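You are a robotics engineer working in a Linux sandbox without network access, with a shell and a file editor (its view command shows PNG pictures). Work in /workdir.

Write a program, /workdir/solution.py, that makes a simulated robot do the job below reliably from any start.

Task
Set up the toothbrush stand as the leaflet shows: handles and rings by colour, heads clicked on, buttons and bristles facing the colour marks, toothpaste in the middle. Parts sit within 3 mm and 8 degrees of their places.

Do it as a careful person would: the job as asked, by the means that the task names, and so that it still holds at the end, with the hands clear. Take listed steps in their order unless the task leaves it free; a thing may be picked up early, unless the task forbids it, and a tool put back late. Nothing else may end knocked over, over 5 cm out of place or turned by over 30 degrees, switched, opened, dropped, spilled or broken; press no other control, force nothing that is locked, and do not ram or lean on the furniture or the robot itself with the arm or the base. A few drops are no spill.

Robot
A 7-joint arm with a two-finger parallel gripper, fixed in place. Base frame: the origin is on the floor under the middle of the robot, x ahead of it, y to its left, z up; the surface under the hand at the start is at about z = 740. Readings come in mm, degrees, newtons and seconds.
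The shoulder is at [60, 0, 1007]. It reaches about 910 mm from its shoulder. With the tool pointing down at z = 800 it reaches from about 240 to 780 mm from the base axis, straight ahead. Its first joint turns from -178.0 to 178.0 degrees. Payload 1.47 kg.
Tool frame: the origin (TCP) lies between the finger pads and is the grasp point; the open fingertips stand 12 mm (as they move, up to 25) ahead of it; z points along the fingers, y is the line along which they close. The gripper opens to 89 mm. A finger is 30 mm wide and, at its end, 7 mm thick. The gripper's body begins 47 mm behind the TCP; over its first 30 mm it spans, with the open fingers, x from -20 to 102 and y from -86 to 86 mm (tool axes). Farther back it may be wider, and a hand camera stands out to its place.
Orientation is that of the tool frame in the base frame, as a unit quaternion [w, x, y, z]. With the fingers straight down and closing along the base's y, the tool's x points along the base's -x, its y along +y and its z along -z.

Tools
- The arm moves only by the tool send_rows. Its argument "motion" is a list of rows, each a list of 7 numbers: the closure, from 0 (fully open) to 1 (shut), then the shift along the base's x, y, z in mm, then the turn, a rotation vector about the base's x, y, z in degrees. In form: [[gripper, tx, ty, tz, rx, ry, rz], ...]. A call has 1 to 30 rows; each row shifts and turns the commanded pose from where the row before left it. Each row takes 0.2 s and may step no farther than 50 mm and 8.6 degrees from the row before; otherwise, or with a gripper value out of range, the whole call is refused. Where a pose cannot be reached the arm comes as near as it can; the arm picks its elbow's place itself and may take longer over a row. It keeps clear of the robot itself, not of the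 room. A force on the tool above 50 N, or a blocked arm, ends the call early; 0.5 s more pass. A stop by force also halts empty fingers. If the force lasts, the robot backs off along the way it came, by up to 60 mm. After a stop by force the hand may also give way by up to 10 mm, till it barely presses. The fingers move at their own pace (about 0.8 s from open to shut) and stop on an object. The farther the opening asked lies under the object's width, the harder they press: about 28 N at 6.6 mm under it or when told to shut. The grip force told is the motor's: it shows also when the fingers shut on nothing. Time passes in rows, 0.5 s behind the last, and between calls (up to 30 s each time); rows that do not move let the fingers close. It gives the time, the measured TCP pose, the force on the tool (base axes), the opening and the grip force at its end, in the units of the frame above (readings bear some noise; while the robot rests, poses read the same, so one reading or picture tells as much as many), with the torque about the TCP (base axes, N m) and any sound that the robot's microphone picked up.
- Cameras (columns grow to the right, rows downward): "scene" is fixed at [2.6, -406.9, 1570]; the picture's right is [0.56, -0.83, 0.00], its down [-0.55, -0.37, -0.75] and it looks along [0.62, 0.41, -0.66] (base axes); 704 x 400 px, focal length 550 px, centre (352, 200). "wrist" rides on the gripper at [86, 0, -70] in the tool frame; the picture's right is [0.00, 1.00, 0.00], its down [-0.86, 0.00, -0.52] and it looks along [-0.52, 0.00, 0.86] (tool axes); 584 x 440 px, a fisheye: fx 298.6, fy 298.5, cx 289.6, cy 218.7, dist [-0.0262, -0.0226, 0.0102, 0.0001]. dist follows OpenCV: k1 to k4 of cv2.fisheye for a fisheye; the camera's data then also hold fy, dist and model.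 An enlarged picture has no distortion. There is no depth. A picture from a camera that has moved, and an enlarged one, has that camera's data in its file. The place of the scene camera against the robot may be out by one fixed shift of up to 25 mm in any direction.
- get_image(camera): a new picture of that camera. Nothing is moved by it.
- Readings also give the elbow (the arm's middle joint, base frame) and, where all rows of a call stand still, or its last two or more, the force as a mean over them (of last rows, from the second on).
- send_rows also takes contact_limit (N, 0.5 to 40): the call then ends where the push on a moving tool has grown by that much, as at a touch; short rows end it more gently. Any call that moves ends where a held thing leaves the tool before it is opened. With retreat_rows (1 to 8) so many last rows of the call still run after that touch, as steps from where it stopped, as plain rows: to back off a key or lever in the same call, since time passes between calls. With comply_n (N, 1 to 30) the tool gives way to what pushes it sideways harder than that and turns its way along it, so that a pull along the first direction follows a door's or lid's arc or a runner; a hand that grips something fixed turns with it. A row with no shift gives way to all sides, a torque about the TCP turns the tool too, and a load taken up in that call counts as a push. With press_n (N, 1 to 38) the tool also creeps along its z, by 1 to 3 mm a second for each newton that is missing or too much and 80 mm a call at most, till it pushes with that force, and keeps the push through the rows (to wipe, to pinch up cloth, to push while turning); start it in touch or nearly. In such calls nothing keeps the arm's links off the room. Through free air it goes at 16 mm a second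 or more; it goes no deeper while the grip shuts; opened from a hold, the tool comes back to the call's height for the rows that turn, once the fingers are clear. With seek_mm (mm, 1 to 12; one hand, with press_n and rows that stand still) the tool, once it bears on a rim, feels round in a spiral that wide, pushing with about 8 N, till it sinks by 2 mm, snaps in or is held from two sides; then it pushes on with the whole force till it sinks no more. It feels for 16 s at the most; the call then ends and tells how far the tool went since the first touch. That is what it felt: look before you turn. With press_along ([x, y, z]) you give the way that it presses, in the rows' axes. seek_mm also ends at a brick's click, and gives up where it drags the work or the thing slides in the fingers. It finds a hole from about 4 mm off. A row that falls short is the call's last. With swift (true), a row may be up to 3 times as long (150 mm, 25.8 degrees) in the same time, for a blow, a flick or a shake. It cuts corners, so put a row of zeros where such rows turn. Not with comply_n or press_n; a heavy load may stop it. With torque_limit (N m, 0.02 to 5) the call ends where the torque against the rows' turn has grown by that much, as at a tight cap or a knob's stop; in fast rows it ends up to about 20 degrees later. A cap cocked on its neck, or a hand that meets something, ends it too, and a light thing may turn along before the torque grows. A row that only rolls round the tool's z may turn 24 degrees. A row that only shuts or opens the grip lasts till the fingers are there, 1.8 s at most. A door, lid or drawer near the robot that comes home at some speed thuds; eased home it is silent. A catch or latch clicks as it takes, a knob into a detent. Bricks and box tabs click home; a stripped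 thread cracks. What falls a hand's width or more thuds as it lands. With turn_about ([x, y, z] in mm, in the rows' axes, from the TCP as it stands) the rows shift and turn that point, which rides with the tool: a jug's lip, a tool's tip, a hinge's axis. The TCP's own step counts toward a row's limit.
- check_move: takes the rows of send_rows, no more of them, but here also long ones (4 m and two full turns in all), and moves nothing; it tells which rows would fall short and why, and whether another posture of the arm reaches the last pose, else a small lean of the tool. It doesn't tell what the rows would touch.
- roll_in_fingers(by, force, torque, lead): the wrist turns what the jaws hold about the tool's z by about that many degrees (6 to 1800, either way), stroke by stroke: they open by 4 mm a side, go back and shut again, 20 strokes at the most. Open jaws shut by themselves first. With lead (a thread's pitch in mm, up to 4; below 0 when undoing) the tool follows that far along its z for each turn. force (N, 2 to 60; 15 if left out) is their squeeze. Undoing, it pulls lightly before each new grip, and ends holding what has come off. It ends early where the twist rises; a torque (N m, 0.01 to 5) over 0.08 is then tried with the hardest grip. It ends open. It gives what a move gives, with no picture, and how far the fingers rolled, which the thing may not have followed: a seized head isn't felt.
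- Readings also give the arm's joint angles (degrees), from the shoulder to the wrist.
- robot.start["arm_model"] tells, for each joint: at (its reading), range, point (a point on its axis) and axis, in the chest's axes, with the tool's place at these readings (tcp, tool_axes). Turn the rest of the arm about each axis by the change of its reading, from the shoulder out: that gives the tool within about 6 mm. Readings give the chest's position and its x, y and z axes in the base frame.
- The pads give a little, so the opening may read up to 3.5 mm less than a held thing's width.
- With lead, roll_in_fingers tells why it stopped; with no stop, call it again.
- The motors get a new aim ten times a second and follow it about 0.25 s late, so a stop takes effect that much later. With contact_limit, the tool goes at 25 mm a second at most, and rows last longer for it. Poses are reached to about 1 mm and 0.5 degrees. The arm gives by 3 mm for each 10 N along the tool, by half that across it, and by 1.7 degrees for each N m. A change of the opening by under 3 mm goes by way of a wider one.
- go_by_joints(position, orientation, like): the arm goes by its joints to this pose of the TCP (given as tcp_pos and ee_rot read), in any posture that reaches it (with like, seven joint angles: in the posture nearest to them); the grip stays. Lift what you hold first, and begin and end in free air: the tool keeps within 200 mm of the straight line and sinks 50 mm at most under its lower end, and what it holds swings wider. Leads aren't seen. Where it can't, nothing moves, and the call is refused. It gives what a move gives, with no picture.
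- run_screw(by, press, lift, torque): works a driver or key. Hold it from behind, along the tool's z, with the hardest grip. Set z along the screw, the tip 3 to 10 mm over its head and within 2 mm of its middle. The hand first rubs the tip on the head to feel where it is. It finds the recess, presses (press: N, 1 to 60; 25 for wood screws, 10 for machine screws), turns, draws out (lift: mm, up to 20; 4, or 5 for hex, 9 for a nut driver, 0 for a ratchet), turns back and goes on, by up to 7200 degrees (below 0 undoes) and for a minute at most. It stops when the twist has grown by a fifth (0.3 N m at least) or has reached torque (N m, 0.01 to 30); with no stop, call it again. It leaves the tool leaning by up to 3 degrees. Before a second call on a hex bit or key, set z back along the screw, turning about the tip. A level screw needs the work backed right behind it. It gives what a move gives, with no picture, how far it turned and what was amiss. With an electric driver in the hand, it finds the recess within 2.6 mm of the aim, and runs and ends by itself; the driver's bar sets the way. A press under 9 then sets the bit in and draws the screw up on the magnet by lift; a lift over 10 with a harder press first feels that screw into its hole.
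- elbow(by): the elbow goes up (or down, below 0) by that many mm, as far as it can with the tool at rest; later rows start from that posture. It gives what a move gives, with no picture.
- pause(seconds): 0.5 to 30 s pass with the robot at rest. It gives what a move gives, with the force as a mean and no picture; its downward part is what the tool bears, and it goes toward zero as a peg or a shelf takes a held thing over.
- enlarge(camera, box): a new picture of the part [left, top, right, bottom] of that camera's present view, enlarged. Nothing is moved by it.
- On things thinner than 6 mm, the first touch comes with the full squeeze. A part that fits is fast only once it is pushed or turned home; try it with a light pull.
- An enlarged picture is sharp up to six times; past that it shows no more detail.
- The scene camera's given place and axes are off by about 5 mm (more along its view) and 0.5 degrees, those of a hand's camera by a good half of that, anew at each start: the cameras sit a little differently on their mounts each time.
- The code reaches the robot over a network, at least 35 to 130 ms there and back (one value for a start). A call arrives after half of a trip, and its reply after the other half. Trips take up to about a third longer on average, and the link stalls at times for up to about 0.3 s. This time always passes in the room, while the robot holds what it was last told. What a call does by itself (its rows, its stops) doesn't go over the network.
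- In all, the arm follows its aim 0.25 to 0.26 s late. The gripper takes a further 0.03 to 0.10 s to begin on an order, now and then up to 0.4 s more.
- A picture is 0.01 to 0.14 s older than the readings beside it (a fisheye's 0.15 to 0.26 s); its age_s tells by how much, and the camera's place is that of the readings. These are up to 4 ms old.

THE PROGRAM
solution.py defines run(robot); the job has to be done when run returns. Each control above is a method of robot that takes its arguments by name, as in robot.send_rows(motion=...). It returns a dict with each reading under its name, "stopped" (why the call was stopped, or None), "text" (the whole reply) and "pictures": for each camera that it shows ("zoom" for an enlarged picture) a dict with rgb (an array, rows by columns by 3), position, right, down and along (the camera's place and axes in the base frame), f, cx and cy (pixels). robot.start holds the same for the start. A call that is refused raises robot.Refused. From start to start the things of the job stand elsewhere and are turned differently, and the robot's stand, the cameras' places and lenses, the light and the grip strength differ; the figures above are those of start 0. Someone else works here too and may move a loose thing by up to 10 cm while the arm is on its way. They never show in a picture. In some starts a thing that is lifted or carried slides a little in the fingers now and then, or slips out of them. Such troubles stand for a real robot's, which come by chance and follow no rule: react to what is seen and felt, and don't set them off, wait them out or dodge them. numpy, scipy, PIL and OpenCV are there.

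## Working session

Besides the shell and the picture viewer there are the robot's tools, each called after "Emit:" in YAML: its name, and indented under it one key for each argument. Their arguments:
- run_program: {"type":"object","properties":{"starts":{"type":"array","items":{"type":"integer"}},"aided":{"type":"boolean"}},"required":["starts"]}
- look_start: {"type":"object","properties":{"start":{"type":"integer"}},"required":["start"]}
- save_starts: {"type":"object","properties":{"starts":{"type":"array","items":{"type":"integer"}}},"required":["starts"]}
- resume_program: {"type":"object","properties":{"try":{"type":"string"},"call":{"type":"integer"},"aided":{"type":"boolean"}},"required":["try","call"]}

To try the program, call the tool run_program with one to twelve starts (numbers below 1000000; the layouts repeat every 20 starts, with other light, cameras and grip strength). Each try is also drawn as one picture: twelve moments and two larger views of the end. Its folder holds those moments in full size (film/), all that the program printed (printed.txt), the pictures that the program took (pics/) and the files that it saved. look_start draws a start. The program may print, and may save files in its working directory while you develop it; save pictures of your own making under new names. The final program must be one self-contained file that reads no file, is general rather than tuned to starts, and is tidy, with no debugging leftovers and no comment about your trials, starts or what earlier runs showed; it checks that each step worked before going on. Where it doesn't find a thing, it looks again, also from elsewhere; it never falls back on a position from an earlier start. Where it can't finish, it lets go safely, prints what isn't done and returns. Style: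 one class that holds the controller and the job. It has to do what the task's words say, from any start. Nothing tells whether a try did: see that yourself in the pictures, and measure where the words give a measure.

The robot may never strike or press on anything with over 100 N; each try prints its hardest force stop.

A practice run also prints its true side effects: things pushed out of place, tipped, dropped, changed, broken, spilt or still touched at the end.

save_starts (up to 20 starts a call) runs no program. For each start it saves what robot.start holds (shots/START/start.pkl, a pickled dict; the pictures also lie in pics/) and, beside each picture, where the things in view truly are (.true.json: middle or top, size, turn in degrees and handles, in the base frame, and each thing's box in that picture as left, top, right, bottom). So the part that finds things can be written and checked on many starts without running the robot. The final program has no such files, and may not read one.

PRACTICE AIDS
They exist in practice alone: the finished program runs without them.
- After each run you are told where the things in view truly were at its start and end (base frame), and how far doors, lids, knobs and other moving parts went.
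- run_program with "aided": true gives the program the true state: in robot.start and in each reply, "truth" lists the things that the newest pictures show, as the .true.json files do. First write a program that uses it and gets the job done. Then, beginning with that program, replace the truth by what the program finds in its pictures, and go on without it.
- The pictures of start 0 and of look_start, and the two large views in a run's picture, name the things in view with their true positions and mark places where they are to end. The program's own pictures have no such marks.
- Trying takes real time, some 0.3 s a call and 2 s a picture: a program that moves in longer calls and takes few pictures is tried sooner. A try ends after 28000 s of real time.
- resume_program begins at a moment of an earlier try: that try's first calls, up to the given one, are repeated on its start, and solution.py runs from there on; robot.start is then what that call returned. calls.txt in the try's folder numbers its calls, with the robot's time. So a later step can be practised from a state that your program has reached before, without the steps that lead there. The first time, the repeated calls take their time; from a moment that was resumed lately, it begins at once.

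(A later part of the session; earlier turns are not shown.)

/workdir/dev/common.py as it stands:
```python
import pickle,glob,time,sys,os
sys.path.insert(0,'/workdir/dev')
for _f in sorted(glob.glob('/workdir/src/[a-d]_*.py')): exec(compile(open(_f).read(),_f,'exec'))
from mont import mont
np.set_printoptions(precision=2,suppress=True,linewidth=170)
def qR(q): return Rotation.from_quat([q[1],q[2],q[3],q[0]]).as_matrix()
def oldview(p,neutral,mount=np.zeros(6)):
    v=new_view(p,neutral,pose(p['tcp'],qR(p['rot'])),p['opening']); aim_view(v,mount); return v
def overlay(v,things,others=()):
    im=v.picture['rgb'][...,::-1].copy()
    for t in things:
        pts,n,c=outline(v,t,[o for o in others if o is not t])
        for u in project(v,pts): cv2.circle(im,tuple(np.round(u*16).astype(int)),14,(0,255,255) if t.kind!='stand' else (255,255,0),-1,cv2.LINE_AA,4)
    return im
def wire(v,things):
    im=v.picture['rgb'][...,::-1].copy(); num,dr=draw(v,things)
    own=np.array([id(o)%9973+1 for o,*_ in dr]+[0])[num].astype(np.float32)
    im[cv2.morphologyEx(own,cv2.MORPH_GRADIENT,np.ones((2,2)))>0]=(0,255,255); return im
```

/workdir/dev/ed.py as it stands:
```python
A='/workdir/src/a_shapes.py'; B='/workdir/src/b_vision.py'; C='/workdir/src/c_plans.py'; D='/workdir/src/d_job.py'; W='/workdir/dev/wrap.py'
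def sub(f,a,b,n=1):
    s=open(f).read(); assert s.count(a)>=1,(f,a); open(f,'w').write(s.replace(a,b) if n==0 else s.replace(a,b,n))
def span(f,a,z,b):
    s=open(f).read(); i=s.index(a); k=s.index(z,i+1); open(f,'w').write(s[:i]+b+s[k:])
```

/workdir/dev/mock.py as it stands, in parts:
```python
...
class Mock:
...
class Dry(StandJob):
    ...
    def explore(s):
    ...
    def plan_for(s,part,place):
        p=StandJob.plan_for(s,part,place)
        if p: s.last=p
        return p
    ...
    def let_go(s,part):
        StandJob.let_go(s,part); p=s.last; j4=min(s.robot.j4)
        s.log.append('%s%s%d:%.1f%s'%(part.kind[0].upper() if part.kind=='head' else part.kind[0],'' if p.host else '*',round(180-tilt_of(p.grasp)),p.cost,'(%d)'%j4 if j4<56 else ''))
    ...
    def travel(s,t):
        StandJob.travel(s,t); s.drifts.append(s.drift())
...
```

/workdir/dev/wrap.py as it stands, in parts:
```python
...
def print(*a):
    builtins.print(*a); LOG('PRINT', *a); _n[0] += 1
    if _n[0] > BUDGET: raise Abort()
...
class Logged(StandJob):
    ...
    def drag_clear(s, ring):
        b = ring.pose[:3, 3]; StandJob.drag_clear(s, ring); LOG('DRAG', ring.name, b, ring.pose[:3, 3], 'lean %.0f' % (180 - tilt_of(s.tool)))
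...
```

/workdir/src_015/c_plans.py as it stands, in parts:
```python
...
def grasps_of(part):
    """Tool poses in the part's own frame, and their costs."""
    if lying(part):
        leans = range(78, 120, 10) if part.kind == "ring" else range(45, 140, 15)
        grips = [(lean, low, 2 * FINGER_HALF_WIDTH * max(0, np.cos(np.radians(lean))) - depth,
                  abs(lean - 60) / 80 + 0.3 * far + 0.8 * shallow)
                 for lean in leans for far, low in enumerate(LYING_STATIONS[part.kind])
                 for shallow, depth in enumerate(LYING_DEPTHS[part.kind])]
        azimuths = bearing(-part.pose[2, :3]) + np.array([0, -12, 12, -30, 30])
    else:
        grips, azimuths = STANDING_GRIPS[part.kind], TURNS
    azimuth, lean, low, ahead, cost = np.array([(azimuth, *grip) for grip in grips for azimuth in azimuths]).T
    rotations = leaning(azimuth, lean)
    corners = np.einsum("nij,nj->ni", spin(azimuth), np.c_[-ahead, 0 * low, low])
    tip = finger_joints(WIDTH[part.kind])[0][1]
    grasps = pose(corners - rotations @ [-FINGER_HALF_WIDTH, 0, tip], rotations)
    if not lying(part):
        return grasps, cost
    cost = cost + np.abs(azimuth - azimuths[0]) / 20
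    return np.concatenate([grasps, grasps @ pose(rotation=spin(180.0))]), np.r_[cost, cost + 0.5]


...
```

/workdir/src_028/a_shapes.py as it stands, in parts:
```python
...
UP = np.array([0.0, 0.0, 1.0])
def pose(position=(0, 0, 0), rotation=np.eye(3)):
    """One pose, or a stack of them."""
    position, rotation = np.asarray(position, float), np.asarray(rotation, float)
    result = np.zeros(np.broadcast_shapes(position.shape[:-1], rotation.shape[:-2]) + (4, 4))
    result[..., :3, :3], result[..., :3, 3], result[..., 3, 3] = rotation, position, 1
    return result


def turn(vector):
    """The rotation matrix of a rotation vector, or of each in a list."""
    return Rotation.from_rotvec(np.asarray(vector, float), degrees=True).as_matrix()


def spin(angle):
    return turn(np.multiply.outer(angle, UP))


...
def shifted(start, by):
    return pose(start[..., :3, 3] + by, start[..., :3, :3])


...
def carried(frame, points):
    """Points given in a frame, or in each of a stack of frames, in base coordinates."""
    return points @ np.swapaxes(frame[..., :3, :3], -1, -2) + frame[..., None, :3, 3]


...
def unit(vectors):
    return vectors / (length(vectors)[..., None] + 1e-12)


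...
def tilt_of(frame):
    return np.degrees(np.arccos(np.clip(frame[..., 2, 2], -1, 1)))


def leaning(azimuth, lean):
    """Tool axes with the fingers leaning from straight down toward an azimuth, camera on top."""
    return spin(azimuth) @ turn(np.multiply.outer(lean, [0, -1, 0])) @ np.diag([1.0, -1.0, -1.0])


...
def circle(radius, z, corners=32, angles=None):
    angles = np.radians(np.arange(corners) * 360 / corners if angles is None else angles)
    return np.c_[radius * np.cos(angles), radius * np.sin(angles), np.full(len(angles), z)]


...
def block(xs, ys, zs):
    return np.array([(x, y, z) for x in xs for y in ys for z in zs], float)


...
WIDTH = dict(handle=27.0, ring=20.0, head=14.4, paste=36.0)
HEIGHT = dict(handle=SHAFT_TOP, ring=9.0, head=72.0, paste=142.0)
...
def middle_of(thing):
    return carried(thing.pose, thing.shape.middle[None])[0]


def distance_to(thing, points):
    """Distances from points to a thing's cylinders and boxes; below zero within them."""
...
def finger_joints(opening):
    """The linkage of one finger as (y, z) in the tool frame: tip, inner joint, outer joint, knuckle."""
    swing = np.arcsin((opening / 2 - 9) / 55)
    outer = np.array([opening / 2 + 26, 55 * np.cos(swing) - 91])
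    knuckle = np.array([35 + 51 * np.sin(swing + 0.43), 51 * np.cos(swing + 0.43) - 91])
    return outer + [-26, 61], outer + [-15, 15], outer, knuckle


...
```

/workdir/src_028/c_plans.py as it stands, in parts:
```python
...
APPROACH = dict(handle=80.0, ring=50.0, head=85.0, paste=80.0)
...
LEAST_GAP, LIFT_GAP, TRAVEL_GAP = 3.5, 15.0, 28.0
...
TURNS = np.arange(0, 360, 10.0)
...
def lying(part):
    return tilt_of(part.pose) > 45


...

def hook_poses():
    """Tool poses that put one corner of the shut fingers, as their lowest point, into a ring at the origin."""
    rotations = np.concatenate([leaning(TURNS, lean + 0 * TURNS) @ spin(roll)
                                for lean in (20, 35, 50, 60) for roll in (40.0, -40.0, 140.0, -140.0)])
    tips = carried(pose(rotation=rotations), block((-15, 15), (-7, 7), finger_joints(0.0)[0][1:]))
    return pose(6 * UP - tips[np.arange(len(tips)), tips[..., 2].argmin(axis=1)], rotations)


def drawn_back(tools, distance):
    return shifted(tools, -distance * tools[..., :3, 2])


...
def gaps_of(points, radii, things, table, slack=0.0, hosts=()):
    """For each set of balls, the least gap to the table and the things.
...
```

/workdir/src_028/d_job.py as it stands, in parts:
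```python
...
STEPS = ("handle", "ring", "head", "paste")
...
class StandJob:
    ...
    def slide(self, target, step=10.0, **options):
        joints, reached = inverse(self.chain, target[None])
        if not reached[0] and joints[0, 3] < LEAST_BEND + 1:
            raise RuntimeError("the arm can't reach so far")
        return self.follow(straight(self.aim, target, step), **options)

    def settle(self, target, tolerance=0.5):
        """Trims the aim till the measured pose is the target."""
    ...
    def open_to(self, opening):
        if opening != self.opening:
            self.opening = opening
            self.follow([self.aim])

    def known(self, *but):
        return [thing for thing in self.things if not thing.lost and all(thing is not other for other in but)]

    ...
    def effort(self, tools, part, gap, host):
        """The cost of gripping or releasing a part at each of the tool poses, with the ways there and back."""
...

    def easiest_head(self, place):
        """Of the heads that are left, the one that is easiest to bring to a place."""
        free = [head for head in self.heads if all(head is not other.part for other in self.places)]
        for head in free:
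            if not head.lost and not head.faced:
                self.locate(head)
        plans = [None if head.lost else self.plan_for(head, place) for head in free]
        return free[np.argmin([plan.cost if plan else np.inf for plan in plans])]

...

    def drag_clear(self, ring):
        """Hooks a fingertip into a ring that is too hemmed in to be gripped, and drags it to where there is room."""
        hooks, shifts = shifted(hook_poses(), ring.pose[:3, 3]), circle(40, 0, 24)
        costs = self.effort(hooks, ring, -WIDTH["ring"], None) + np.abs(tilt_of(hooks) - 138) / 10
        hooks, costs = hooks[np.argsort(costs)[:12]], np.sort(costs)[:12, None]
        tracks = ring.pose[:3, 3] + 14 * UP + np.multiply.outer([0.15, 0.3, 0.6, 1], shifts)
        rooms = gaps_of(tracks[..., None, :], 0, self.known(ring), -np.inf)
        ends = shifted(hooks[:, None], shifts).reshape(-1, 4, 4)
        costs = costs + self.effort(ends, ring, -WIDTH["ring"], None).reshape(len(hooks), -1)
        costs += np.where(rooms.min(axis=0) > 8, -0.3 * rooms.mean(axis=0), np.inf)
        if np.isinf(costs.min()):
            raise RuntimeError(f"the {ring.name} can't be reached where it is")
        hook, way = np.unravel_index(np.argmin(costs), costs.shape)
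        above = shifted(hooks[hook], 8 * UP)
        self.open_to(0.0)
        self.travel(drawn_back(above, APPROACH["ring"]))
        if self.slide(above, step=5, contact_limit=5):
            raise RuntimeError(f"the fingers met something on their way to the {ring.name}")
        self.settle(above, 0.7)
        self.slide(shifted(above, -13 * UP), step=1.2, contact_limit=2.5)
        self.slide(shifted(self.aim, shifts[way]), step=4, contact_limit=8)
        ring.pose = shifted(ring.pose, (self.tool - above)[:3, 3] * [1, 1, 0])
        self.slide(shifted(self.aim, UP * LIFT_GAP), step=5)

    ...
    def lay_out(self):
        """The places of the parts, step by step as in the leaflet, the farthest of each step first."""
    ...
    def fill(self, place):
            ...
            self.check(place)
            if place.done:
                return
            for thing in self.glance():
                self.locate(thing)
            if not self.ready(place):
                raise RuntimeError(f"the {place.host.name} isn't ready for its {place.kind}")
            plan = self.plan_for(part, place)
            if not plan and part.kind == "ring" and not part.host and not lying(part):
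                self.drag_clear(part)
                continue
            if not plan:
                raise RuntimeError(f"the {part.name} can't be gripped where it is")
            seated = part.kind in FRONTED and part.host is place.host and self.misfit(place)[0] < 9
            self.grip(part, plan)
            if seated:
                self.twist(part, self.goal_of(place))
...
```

View /workdir/runs/030_start124/film.png

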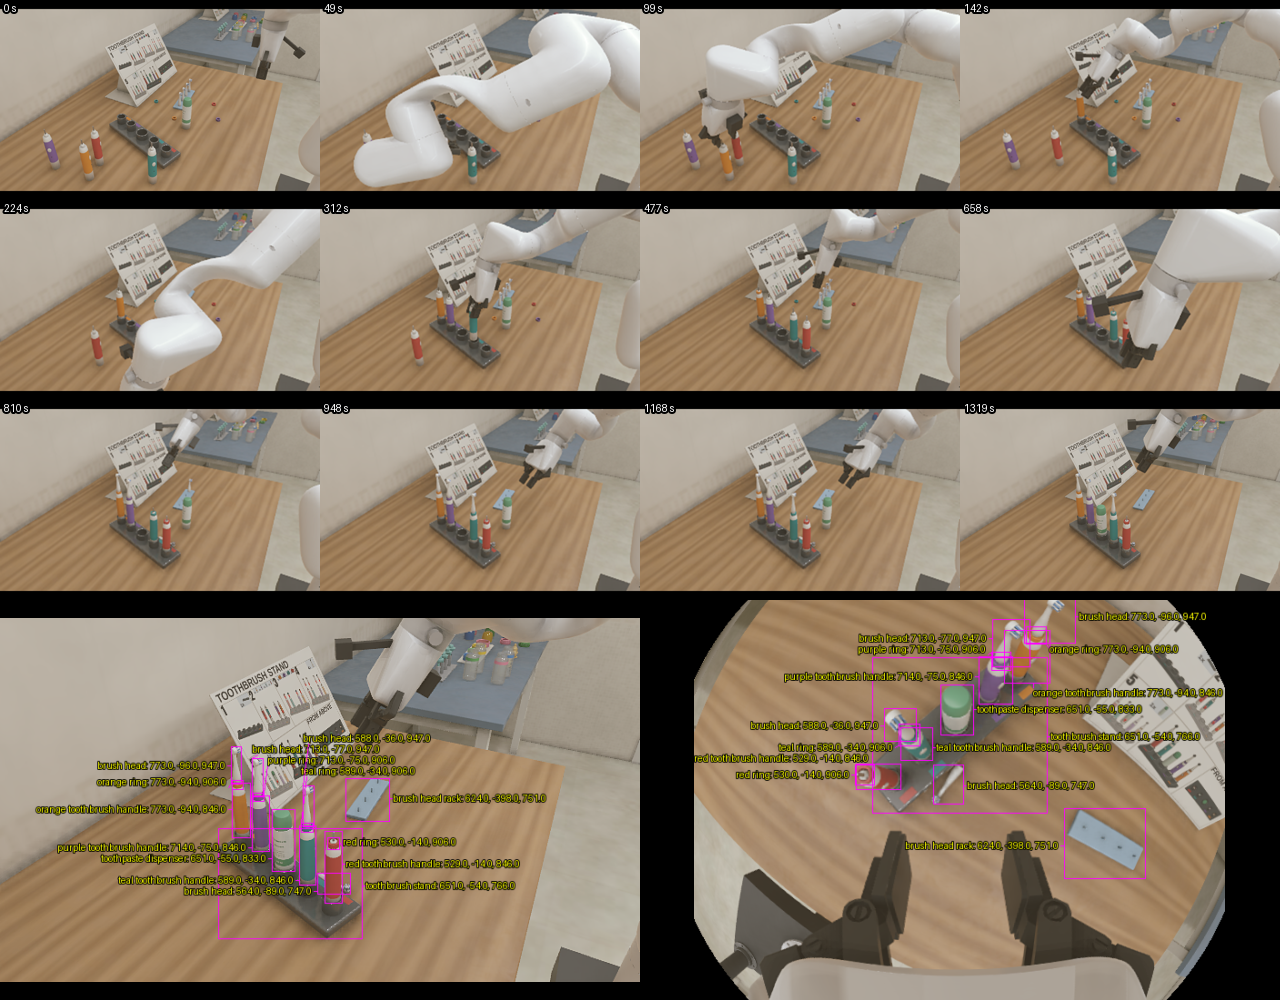

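```bash
cd /workdir; ls runs/030_start124/pics | grep png | wc -l; ls runs/030_start124/pics | tail -60 | tr '\n' ' '; cat dev/mont.py; cat dev/mock.py | head -120; ls dev
```

```text
180
745_zoom.json 745_zoom.png 748_zoom.json 748_zoom.png 750_zoom.json 750_zoom.png 759_zoom.json 759_zoom.png 760_wrist.json 760_wrist.png 770_zoom.json 770_zoom.png 772_zoom.json 772_zoom.png 782_zoom.json 782_zoom.png 791_zoom.json 791_zoom.png 793_zoom.json 793_zoom.png 801_zoom.json 801_zoom.png 802_wrist.json 802_wrist.png 806_zoom.json 806_zoom.png 807_wrist.json 807_wrist.png 811_zoom.json 811_zoom.png 820_zoom.json 820_zoom.png 828_zoom.json 828_zoom.png 834_zoom.json 834_zoom.png 836_zoom.json 836_zoom.png 838_zoom.json 838_zoom.png 841_zoom.json 841_zoom.png 844_zoom.json 844_zoom.png 847_zoom.json 847_zoom.png 850_zoom.json 850_zoom.png 857_zoom.json 857_zoom.png 860_zoom.json 860_zoom.png 869_zoom.json 869_zoom.png 872_zoom.json 872_zoom.png 875_zoom.json 875_zoom.png 877_zoom.json 877_zoom.png import sys, cv2, numpy as np
def mont(files, out, cols, scale=1.0):
    ims=[cv2.imread(f) if isinstance(f,str) else f for f in files]
    if scale!=1: ims=[cv2.resize(i,None,fx=scale,fy=scale,interpolation=cv2.INTER_AREA if scale<1 else cv2.INTER_CUBIC) for i in ims]
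    h=max(i.shape[0] for i in ims); w=max(i.shape[1] for i in ims)
    rows=(len(ims)+cols-1)//cols
    M=np.zeros((rows*h,cols*w,3),np.uint8)
    for k,i in enumerate(ims):
        M[k//cols*h:k//cols*h+i.shape[0],k%cols*w:k%cols*w+i.shape[1]]=i
    cv2.imwrite(out,M)
if __name__=='__main__':
    mont(sys.argv[4:],sys.argv[1],int(sys.argv[2]),float(sys.argv[3]))
exec(open('/workdir/dev/common.py').read())
import json
wood_round=lambda spots,*a: np.ones(len(spots))
class Mock:
    class Refused(Exception): pass
    def __init__(s,n):
        s.start=pickle.load(open(f'/workdir/shots/{n}/start.pkl','rb')); s.ch=arm_chain(s.start); s.q=np.array(s.start['joint angles']); s.cmd=forward(s.ch,s.q[None])[0][0]
        s.op=89; s.calls=0; s.rows=0; s.worst=0; s.elbows=0; s.job=None; s.text=''; s.j4=[]
    def track(s,t,null=False):
        for _ in range(3):
            tools,points,axes=forward(s.ch,s.q[None])
            e=np.r_[t[:3,3]-tools[0,:3,3],300*np.radians(turn_between(tools[0],t))]
            if length(e)<.3 and not null: break
            J=np.concatenate([np.cross(axes[0],tools[0,:3,3]-points[0]),300*axes[0]],axis=1)
            d=np.degrees(J@np.linalg.solve(J.T@J+30*np.eye(6),e))
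            s.q=np.clip(s.q+d/max(1,np.abs(d).max()/10),*s.ch.limits.T)
    def reply(s,stopped=None):
        t=forward(s.ch,s.q[None])[0][0]; s.calls+=1
        return {'tcp_pos':t[:3,3],'ee_rot':np.roll(Rotation.from_matrix(t[:3,:3]).as_quat(),1),'opening':s.op,'stopped':stopped,'joint angles':s.q.copy(),'force':[0,0,0],'text':s.text}
    def send_rows(s,motion,contact_limit=None):
        m=np.array(motion); assert len(m)<=30 and length(m[:,1:4]).max()<=50 and length(m[:,4:]).max()<=8.6
        stop=None; s.text='snap' if contact_limit==17 else ''
        for r in m:
            n=pose(s.cmd[:3,3]+r[1:4],turn(r[4:])@s.cmd[:3,:3])
            if contact_limit and s.job.held and r[3]<0 and (n@s.job.hold)[2,3]<s.floor-.01:
                n=shifted(n,UP*(s.floor-(n@s.job.hold)[2,3])); stop='touch'
            for t in between(s.cmd,n,[.5,1]): s.track(t)
            s.cmd=n; s.rows+=1; s.j4.append(s.q[3])
            if stop: break
        s.op=89*(1-m[-1,0]) if m[-1,0]<1 else s.width-1
        return s.reply(stop)
    def pause(s,seconds): return s.reply()
    def go_by_joints(s,position,orientation,like):
        s.q=np.array(like); s.cmd=pose(position,qR(orientation)); return s.reply()
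    def elbow(s,by):
        s.elbows+=1
        for _ in range(60):
            tools,points,axes=forward(s.ch,s.q[None]); J=np.concatenate([np.cross(axes[0],tools[0,:3,3]-points[0]),300*axes[0]],axis=1)
            n=np.linalg.svd(J.T)[2][-1]; z=forward(s.ch,np.array([s.q+3*n,s.q,s.q-3*n]))[1][:,3,2]; k=np.argmax(z)
            if k==1: break
            s.q=s.q+3*n*(1-k); s.track(s.cmd,True)
        return s.reply()
def truth_things(n):
    T={}
    for f in sorted(glob.glob(f'/workdir/shots/{n}/pics/*.true.json')):
        for t in json.load(open(f))['things']: T[(t['name'],tuple(t['centre']))]=t
    if n<10:
        for p in pickle.load(open(f'/workdir/runs/009_start{20+n}/log.pkl','rb')):
            for t in p['truth'] or []: T[(t['name'],tuple(t['centre']))]=t
    return list(T.values())
class Dry(StandJob):
    def wide_picture(s): return None
    def close_view(s,*a,**k): return 1
    def glance(s): return []
    def measure(s,t,*a,**k): t.faced=True; return True
    def explore(s):
        T=truth_things(s.n); heads=list(s.heads); seen=set()
        for t in T:
            n=t['name']; c=n.split()[0]
            if n in seen and n!='brush head': continue
            seen.add(n)
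            th=s.stand if 'stand' in n else s.paste if 'paste' in n else s.rack if 'rack' in n else s.leaflet if 'leaflet' in n else s.handles[c] if 'handle' in n else s.rings[c] if 'ring' in n else None
            P=pose([*t['centre'][:2],750 if n=='brush head' else 740],spin(t['yaw']))
            if n=='brush head':
                P=P@pose([0,2,0])
                if not heads or any(h.pose is not None and length(h.pose[:3,3]-P[:3,3])<9 for h in s.heads): continue
                th=heads.pop(); th.host=s.rack; th.seat=[0,0,0]
            if th is None: continue
            if th is s.leaflet: P=P@pose([0,-96.5,0])
            th.pose,th.lost=P,False
        if s.rack.lost:
            s.rack.pose=pose([*np.mean([h.pose[:2,3] for h in s.heads if not h.lost],axis=0),740],s.heads[-1].pose[:3,:3]); s.rack.lost=False
        s.missing=[t.name for t in s.things if t.lost]
        for t in s.things:
            if t.lost and t.kind!='leaflet': t.pose,t.lost=pose([430+40*s.random.random(),s.random.uniform(-300,300),740]),False
        for h in s.heads:
            if h.host: h.seat=(np.linalg.inv(s.rack.pose)@h.pose)[:3,3]
        s.stand.colour=COLOURS; s.neutral=None; s.log=[]; s.drifts=[]; s.low=[]
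        az,r,h,l=SURVEYS[0][0]; s.take_posture(pose(spin(az)@[r,0,740+h]+[60,0,0],leaning(az,l))); s.log=[]; s.drifts=[]; s.low=[]
    def plan_for(s,part,place):
        p=StandJob.plan_for(s,part,place)
        if p: s.last=p
        return p
    def grip(s,part,grasp):
        p=s.last=grasp; s.robot.width=WIDTH[part.kind]; s.robot.floor=p.goal[2,3]; s.robot.j4=[]; StandJob.grip(s,part,grasp)
    def let_go(s,part):
        StandJob.let_go(s,part); p=s.last; j4=min(s.robot.j4)
        s.log.append('%s%s%d:%.1f%s'%(part.kind[0].upper() if part.kind=='head' else part.kind[0],'' if p.host else '*',round(180-tilt_of(p.grasp)),p.cost,'(%d)'%j4 if j4<56 else ''))
    def calibrate(s,roam): return True
    def travel(s,t):
        StandJob.travel(s,t); s.drifts.append(s.drift())
    def route(s,t):
        r=StandJob.route(s,t); s.low.append(r[1].min()); return r
if __name__=='__main__':
  for n in map(int,sys.argv[1:]):
    t=time.time(); r=Mock(n); j=r.job=Dry(r); j.n=n
    try: j.work()
    except RuntimeError as e: print('CRASH',e)
    print(n,'%.0fs'%(time.time()-t),'miss',j.missing,'calls',r.calls,'rows',r.rows,'elb',r.elbows,'drift',np.sort(j.drifts)[-3:].round().astype(int),'gap',np.sort(j.low)[:2].round().astype(int),*j.log,flush=True)
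ba0.py
build.sh
cases.py
col.py
common.py
e0.npy
ed.py
ev.py
h.py
lib0.py
m20.sh
mock.py
mont.py
rect.py
solution_021.py
solution_028.py
t1.py
t10.py
t2.py
t3.py
t4.py
t5.py
t6.py
t7.py
t8.py
t9.py
wrap.py
```

```bash
cd /workdir/runs/030_start124/pics; python /workdir/dev/mont.py /workdir/view/a.png 3 0.8 745_zoom.png 748_zoom.png 750_zoom.png 759_zoom.png 770_zoom.png 772_zoom.png; mkdir -p /workdir/dev/keep124; cp 7[4-7]*  /workdir/dev/keep124/; cat 759_zoom.json
```

```text
{"position": [485.2, -231.8, 1070.3], "right": [0.8637, -0.5041, -0.001], "down": [-0.4952, -0.8482, -0.1879], "along": [0.0939, 0.1627, -0.9822], "f": 1823.2, "cx": 302.1, "cy": 825.7, "age_s": 0.231}
```

View /workdir/view/a.png

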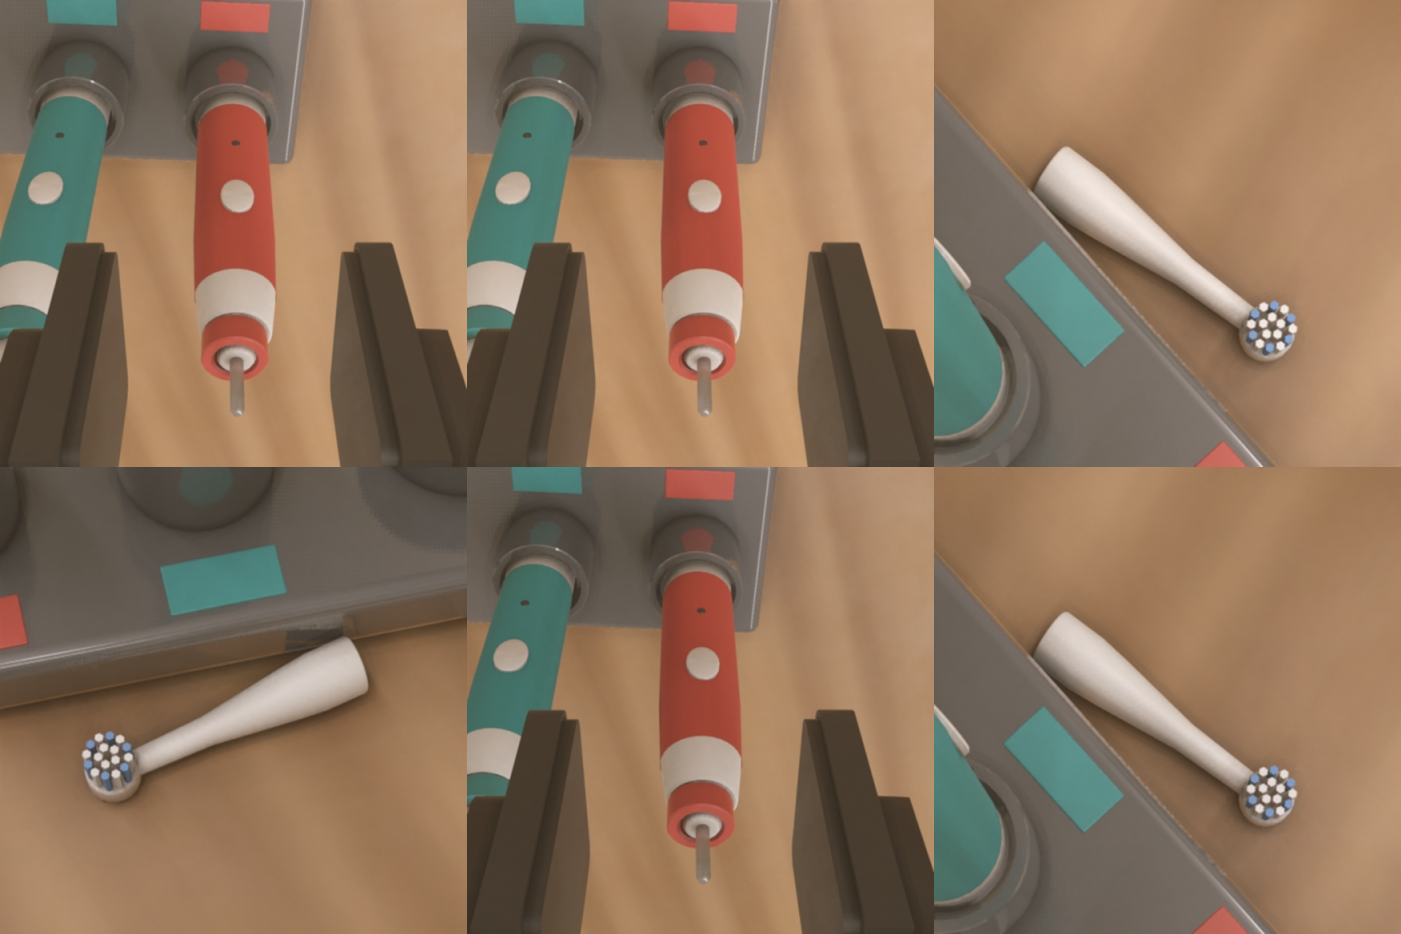

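```bash
cd /workdir; export OMP_NUM_THREADS=1 OPENBLAS_NUM_THREADS=1; python - <<'E'
exec(open('/workdir/dev/ed.py').read())
span(C, "def hook_poses():", "def drawn_back(", '''def shut_tips():
    """A close grid of points through the ends of the shut fingers, in the tool frame."""
    tip = finger_joints(0.0)[0][1]
    return np.r_[block(np.linspace(-15, 15, 7), (-7.5, -2.5, 2.5, 7.5), tip - np.array([0, 5, 10, 17, 25])),
                 block((-9, -3, 3, 9), (-14.5, 14.5), tip - np.array([8, 13, 19, 27]))]


def tip_at(spots, rotations):
    """Tool poses that put the lowest corner of the shut fingers at given spots."""
    tips = carried(pose(rotation=rotations), shut_tips())
    return pose(spots - tips[np.arange(len(tips)), tips[..., 2].argmin(axis=1)], rotations)


def hooks_into(ring):
    """Tool poses with one corner of the shut fingers in a ring that lies flat, and their costs."""
    rotations = np.concatenate([leaning(TURNS, lean + 0 * TURNS) @ spin(roll)
                                for lean in (20, 35, 50, 60) for roll in (40.0, -40.0, 140.0, -140.0)])
    return tip_at(ring.pose[:3, 3] + 6 * UP, rotations), np.abs(tilt_of(rotations) - 138)[:, None] / 10


def pushes_at(part, ways, random, count=20000):
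    """Tool poses with the shut fingers just clear of a lying part, and the cost of pushing it each way from them.

    A good push meets the part squarely and near its foot, where it is to be gripped.
    """
    radius, height = WIDTH[part.kind] / 2, HEIGHT[part.kind]
    stations = np.clip(random.uniform(-0.5, 1.2, count), 0, 1)
    spots = carried(part.pose, np.outer(stations * height, UP)) - UP * (radius - 2.5)
    spots[:, :2] += (radius + 25) * random.uniform(-1, 1, (count, 2))
    azimuths, leans, rolls = random.uniform(0, (360, 50, 360), (count, 3)).T
    tools = tip_at(spots, leaning(azimuths, leans) @ spin(rolls))
    tips = carried(tools, shut_tips())
    kept = np.abs(distance_to(part, tips).min(axis=1) - 3.5) < 1
    bites = -np.transpose([distance_to(part, tips[kept] + 10 * way).min(axis=1) for way in unit(ways)])
    return tools[kept], np.where(bites > 2, np.maximum(0, 4.5 - bites), np.inf) + 4 * stations[kept, None]


''')
span(D, "    def drag_clear(self, ring):", "    def let_go(", '''    def drag_clear(self, part):
        """Frees a part that is too hemmed in to be gripped: a flat ring is hooked and drawn, a lying part pushed."""
        tool, way = self.plan_to_drag(part)
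        start = tool if lying(part) else shifted(tool, 8 * UP)
        self.open_to(0.0)
        self.travel(drawn_back(start, APPROACH[part.kind]))
        if self.slide(start, step=5, contact_limit=5):
            raise RuntimeError(f"the fingers met something on their way to the {part.name}")
        self.settle(start, 0.7)
        if not lying(part):
            self.slide(shifted(start, -13 * UP), step=1.2, contact_limit=2.5)
        self.slide(shifted(self.aim, way), step=3, contact_limit=8)
        part.pose, part.lost = shifted(part.pose, (self.tool - start)[:3, 3] * [1, 1, 0]), lying(part)
        self.slide(drawn_back(self.aim, APPROACH[part.kind]) if lying(part) else shifted(self.aim, UP * LIFT_GAP), 6)

''')
sub(D, "    def easiest_head(self, place):", '''    def plan_to_drag(self, part):
        """Where to set the shut fingers, and the way to move them that gains a part the most room."""
        ways, others = circle(40, 0, 24), self.known(part)
        axis = carried(part.pose, np.outer([0, 0.5, 1] if lying(part) else [0.5], UP) * HEIGHT[part.kind]) + 9 * UP
        rooms = gaps_of(axis + np.multiply.outer([0, 0.15, 0.3, 0.6, 1], ways)[:, :, None], 0, others, -np.inf)
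        gains = np.where(rooms.min(axis=0) > min(rooms[0, 0] - 1, WIDTH[part.kind]), rooms[1:].mean(axis=0), -np.inf)
        tools, costs = pushes_at(part, ways, self.random) if lying(part) else hooks_into(part)
        costs = costs - 0.3 * gains + self.effort(tools, part, -WIDTH[part.kind], None)[:, None]
        tool, way = np.unravel_index(np.argsort(costs, axis=None)[:300], costs.shape)
        costs = costs[tool, way] + self.effort(shifted(tools[tool], ways[way]), part, -WIDTH[part.kind], None)
        if np.isinf(costs.min()):
            raise RuntimeError(f"the {part.name} can't be reached where it is")
        return tools[tool[np.argmin(costs)]], ways[way[np.argmin(costs)]]

    def easiest_head(self, place):''')
sub(D, '''if not plan and part.kind == "ring" and not part.host and not lying(part):''', '''if not plan and not part.host and (lying(part) or part.kind == "ring"):''')
E
cat > dev/hem.py <<'E'
__name__='x'; exec(open('/workdir/dev/mock.py').read())
rng=np.random.default_rng(int(sys.argv[1]))
for n in map(int,sys.argv[2:]):
    r=Mock(n); j=r.job=Dry(r); j.n=n; j.explore(); j.lay_out()
    for kind in ('handle','head','paste'):
        heads=list(j.heads)
        for p in j.places:
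            if p.kind=='head': p.part=heads.pop()
        mine=[p for p in j.places if p.kind==kind][-1]
        for p in sorted(j.places,key=lambda p:STEPS.index(p.kind)):
            if STEPS.index(p.kind)<=STEPS.index(kind) and p is not mine:
                p.part.pose=p.host.pose@pose(p.seat); p.part.host,p.part.seat=p.host,p.seat
        part=mine.part; part.host=None; part.faced=True
        for trial in range(4 if kind=='head' else 2):
            wall,y0,half=[(j.stand,45,140),(j.stand,45,140),(j.rack,25,70),(j.leaflet,0,180)][rng.integers(4)]
            if wall.lost: wall,y0,half=j.stand,45,140
            side=-1 if wall is j.leaflet else rng.choice([-1,1]); ang=rng.choice([0,0,8,-8,15,-15,30,-30,50,-50])+rng.choice([0,180]); x=rng.uniform(-half,half)
            R=spin(float(ang))@turn([0,90,0])@spin(rng.choice([-90.,0,180])); P=pose([x,0,WIDTH[kind]/2]-R[:,2]*HEIGHT[kind]/2,R)
            ys=carried(P,part.shape.corners)[:,1]*side; P=shifted(P,[0,side*(y0+.3-ys.min()),0]); part.pose=wall.pose@P
            if gaps_of(carried(part.pose,part.shape.skin),0,j.known(part,wall),-np.inf)<0: continue
            t=time.time(); p=j.plan_for(part,mine); t1=time.time()-t; s='grip %.1f'%p.cost if p else ''
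            if not p:
                try:
                    tool,way=j.plan_to_drag(part); tips=carried(tool,shut_tips()); k=np.argmin(distance_to(part,tips+way/8))
                    s='PUSH station %.0f away %.0f lean %.0f wallgap %.1f'%(carried(np.linalg.inv(part.pose),tips)[k,2],way@wall.pose[:3,1]*side,180-tilt_of(tool),distance_to(wall,tips).min())
                except RuntimeError as e: s='NONE'
            print(n,kind,wall.kind,'x %.0f side %d ang %d'%(x,side,ang),middle_of(part).round(),s,'%.0fs %.0fs'%(t1,time.time()-t-t1),flush=True)
E
(timeout 500 python dev/hem.py 1 4 0 1 2 3 > /tmp/h1 2>&1 &  timeout 500 python dev/hem.py 2 5 6 7 8 9 > /tmp/h2 2>&1; wait); cat /tmp/h1 /tmp/h2
```

```text
4 handle stand x -100 side 1 ang 150 [586.  70. 754.] grip 7.2 1s 0s
4 handle stand x 92 side -1 ang 172 [ 719. -142.  754.] grip 15.4 1s 0s
4 head stand x -132 side -1 ang 210 [504. -81. 747.] grip 14.9 1s 0s
4 head stand x 81 side 1 ang 165 [747. -21. 749.] PUSH station 75 away 12 lean 14 wallgap 12.6 1s 1s
4 head stand x -102 side -1 ang 0 [537. -74. 747.] grip 18.6 1s 0s
4 head stand x 70 side 1 ang 188 [735. -22. 749.] grip 22.7 1s 0s
4 paste stand x 135 side -1 ang 15 [ 755. -169.  758.] grip 15.7 1s 0s
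4 paste stand x -62 side -1 ang -30 [ 562. -126.  758.] grip 2.0 0s 0s
0 handle rack x 2 side -1 ang 172 [692. -69. 754.] grip 18.7 1s 0s
0 handle stand x 32 side -1 ang 30 [651.  95. 754.] grip 8.9 1s 0s
0 head leaflet x 10 side -1 ang -50 [ 806. -196.  749.] grip 15.8 1s 0s
0 head leaflet x 51 side -1 ang 15 [ 823. -237.  749.] grip 16.0 1s 0s
0 head leaflet x -86 side -1 ang 50 [ 810. -101.  747.] grip 17.2 1s 0s
0 head stand x 3 side 1 ang 165 [697. 238. 747.] PUSH station 75 away 10 lean 44 wallgap 15.2 1s 1s
0 paste leaflet x 115 side -1 ang 0 [ 818. -301.  758.] grip 16.2 1s 0s
1 handle stand x 99 side -1 ang 15 [702. -13. 754.] grip 10.1 1s 0s
1 handle stand x -63 side 1 ang 50 [832. 196. 754.] grip 22.6 1s 0s
1 head stand x 62 side -1 ang 230 [684.  22. 747.] grip 18.2 1s 0s
1 head stand x 39 side 1 ang 8 [805.  82. 749.] NONE 1s 1s
1 head stand x -98 side 1 ang 130 [784. 218. 749.] NONE 1s 1s
1 head stand x 25 side -1 ang 230 [673.  57. 747.] grip 17.8 1s 0s
1 paste stand x 117 side -1 ang 195 [696. -34. 758.] grip 4.0 0s 0s
1 paste stand x -71 side -1 ang 50 [616. 139. 758.] grip 5.0 0s 0s
2 handle rack x 46 side 1 ang 50 [ 836. -245.  754.] grip 17.4 1s 0s
2 handle stand x -35 side 1 ang 50 [571. 215. 754.] grip 8.3 1s 0s
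2 head stand x -90 side -1 ang 180 [510.  46. 747.] NONE 1s 2s
2 head stand x -22 side 1 ang 180 [582. 150. 749.] PUSH station -3 away 19 lean 39 wallgap 1.6 1s 2s
2 head rack x -17 side -1 ang 172 [ 689. -255.  749.] grip 18.7 1s 0s
2 head rack x 51 side 1 ang 30 [ 796. -274.  747.] grip 17.6 1s 0s
2 paste stand x -44 side 1 ang 180 [560. 162. 758.] grip 6.4 0s 0s
2 paste rack x -36 side 1 ang 180 [ 749. -200.  758.] grip 2.7 0s 0s
3 handle stand x -68 side -1 ang -8 [773. 120. 754.] grip 17.2 1s 0s
3 handle stand x -35 side -1 ang 210 [730. 131. 754.] grip 9.2 1s 0s
3 head stand x -12 side -1 ang 195 [727.  88. 749.] grip 16.2 1s 0s
3 head rack x -19 side -1 ang 230 [ 583. -293.  747.] grip 18.7 1s 0s
3 head stand x -109 side -1 ang -15 [814. 132. 749.] grip 23.5 1s 0s
3 head stand x -52 side -1 ang 8 [765. 102. 749.] grip 17.5 1s 0s
3 paste stand x 77 side 1 ang 180 [704. -63. 758.] grip 21.1 1s 0s
3 paste stand x 117 side 1 ang 150 [ 683. -110.  758.] grip 4.1 0s 0s
5 handle leaflet x 113 side -1 ang 8 [ 834. -204.  754.] grip 23.5 1s 0s
5 handle stand x 64 side -1 ang 172 [694.  36. 754.] grip 17.9 1s 0s
5 head stand x 44 side 1 ang 180 [803.  82. 749.] NONE 1s 1s
5 head stand x -19 side 1 ang 8 [795. 145. 747.] NONE 1s 1s
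5 head rack x 65 side 1 ang 15 [ 753. -286.  747.] grip 24.7 1s 0s
5 head leaflet x -113 side -1 ang 30 [838.  21. 747.] NONE 1s 1s
5 paste stand x 110 side -1 ang 165 [692. -11. 758.] grip 13.6 1s 0s
6 handle stand x -111 side 1 ang 210 [850. 145. 754.] grip 18.6 1s 0s
6 handle stand x 50 side -1 ang 195 [624.  94. 754.] grip 8.8 1s 0s
6 head stand x 5 side 1 ang 30 [772.  57. 747.] PUSH station 75 away 10 lean 37 wallgap 36.1 1s 1s
6 head stand x -17 side 1 ang 195 [777.  80. 747.] NONE 1s 1s
6 head stand x -1 side -1 ang 30 [657. 134. 747.] grip 15.6 1s 0s
6 head stand x 6 side 1 ang 30 [773.  55. 749.] PUSH station 71 away 19 lean 43 wallgap 7.2 1s 1s
6 paste stand x 57 side -1 ang 180 [634.  80. 758.] grip 6.7 1s 0s
6 paste rack x 47 side -1 ang 188 [ 626. -219.  758.] grip 3.1 0s 0s
7 handle stand x -92 side -1 ang -8 [775. 138. 754.] grip 16.8 1s 0s
7 head stand x -134 side 1 ang 30 [810.  -4. 749.] PUSH station 54 away 12 lean 12 wallgap 31.9 1s 1s
7 head stand x -14 side 1 ang -8 [690.  12. 747.] grip 16.8 1s 0s
7 head stand x 122 side 1 ang 210 [554.  11. 747.] grip 18.2 1s 0s
7 head stand x 33 side 1 ang 180 [643.  21. 749.] NONE 1s 2s
7 paste rack x 26 side 1 ang 130 [ 776. -154.  758.] grip 4.2 0s 0s
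7 paste stand x -57 side 1 ang 0 [733.   6. 758.] grip 6.3 0s 0s
8 handle leaflet x -175 side -1 ang 188 [ 712. -277.  754.] grip 16.9 1s 0s
8 handle stand x -109 side -1 ang 180 [571.  80. 754.] grip 16.0 2s 0s
8 head leaflet x -19 side -1 ang 180 [ 739. -431.  747.] PUSH station 75 away 13 lean 19 wallgap 3.3 1s 1s
8 head stand x -31 side -1 ang 8 [631.  31. 747.] grip 16.8 1s 0s
8 head stand x -99 side 1 ang 165 [657. 166. 749.] PUSH station 75 away 17 lean 17 wallgap 8.2 1s 2s
8 head leaflet x -71 side -1 ang 188 [ 734. -379.  747.] grip 19.6 1s 0s
8 paste stand x 115 side 1 ang 0 [822.  31. 758.] NONE 1s 1s
8 paste leaflet x -105 side -1 ang 8 [ 717. -347.  758.] grip 18.3 1s 0s
9 handle rack x -44 side 1 ang 150 [ 754. -316.  754.] grip 15.9 1s 0s
9 handle stand x 113 side -1 ang 180 [715.  94. 754.] grip 17.2 1s 0s
9 head stand x 133 side -1 ang -30 [717. 116. 749.] PUSH station 62 away 40 lean 36 wallgap 2.2 1s 2s
9 head stand x -69 side 1 ang -50 [ 652. -123.  749.] grip 14.8 1s 0s
9 head rack x 43 side -1 ang 172 [ 635. -401.  747.] grip 18.2 1s 0s
9 head stand x 82 side 1 ang 150 [603.  21. 747.] grip 20.0 1s 0s
9 paste stand x 131 side 1 ang -50 [553.  54. 758.] grip 3.9 1s 0s
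9 paste stand x 17 side -1 ang 172 [759.   7. 758.] PUSH station -4 away 26 lean 32 wallgap 2.0 1s 1s
```

```bash
cd /workdir; export OMP_NUM_THREADS=1 OPENBLAS_NUM_THREADS=1; python - <<'E'
exec(open('/workdir/dev/ed.py').read())
sub(C, "def pushes_at(part, ways, random, count=20000):", "def pushes_at(part, rotations, ways, random, count=30000):")
sub(C, """    azimuths, leans, rolls = random.uniform(0, (360, 50, 360), (count, 3)).T
    tools = tip_at(spots, leaning(azimuths, leans) @ spin(rolls))
""", """    tools = tip_at(spots, random.choice(rotations, count))
""")
sub(D, """        tools, costs = pushes_at(part, ways, self.random) if lying(part) else hooks_into(part)
""", """        if lying(part):
            azimuths, leans, rolls = self.random.uniform(0, (360, 65, 360), (4000, 3)).T
            rotations = leaning(azimuths, leans) @ spin(rolls)
            ease = self.effort(tip_at(axis[1] + 12 * UP, rotations), part, -WIDTH[part.kind], None)
            tools, costs = pushes_at(part, rotations[np.argsort(ease)[:150]], ways, self.random)
        else:
            tools, costs = hooks_into(part)
""")
E
(timeout 500 python dev/hem.py 1 4 0 1 2 3 > /tmp/h1 2>&1 &  timeout 500 python dev/hem.py 2 5 6 7 8 9 > /tmp/h2 2>&1; wait); cat /tmp/h1 /tmp/h2 | grep -v grip
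```

```text
4 head stand x 81 side 1 ang 165 [747. -21. 749.] PUSH station -5 away 8 lean 27 wallgap 8.0 1s 4s
0 head stand x 3 side 1 ang 165 [697. 238. 747.] PUSH station 75 away 10 lean 58 wallgap 22.0 1s 4s
1 head stand x 39 side 1 ang 8 [805.  82. 749.] NONE 1s 3s
1 head stand x -98 side 1 ang 130 [784. 218. 749.] PUSH station 61 away 27 lean 63 wallgap 10.0 1s 3s
2 head stand x -90 side -1 ang 180 [510.  46. 747.] PUSH station 75 away 9 lean 50 wallgap 8.4 1s 7s
2 head stand x -22 side 1 ang 180 [582. 150. 749.] PUSH station -4 away 19 lean 43 wallgap 2.8 1s 6s
5 head stand x 44 side 1 ang 180 [803.  82. 749.] NONE 1s 3s
5 head stand x -19 side 1 ang 8 [795. 145. 747.] NONE 1s 3s
5 head leaflet x -113 side -1 ang 30 [838.  21. 747.] NONE 1s 2s
6 head stand x 5 side 1 ang 30 [772.  57. 747.] PUSH station 69 away 34 lean 49 wallgap 2.6 1s 4s
6 head stand x -17 side 1 ang 195 [777.  80. 747.] PUSH station -3 away 10 lean 48 wallgap 14.3 1s 3s
6 head stand x 6 side 1 ang 30 [773.  55. 749.] PUSH station 61 away 38 lean 39 wallgap 5.8 1s 4s
7 head stand x -134 side 1 ang 30 [810.  -4. 749.] PUSH station -5 away 30 lean 29 wallgap 5.1 1s 4s
7 head stand x 33 side 1 ang 180 [643.  21. 749.] PUSH station -3 away 18 lean 42 wallgap 1.3 1s 7s
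8 head leaflet x -19 side -1 ang 180 [ 739. -431.  747.] PUSH station -4 away 8 lean 34 wallgap 3.8 1s 5s
8 head stand x -99 side 1 ang 165 [657. 166. 749.] PUSH station 73 away 33 lean 26 wallgap 3.6 1s 5s
8 paste stand x 115 side 1 ang 0 [822.  31. 758.] NONE 1s 1s
9 head stand x 133 side -1 ang -30 [717. 116. 749.] PUSH station 70 away 38 lean 1 wallgap 14.4 1s 5s
9 paste stand x 17 side -1 ang 172 [759.   7. 758.] PUSH station -3 away 26 lean 58 wallgap 7.2 1s 2s
```

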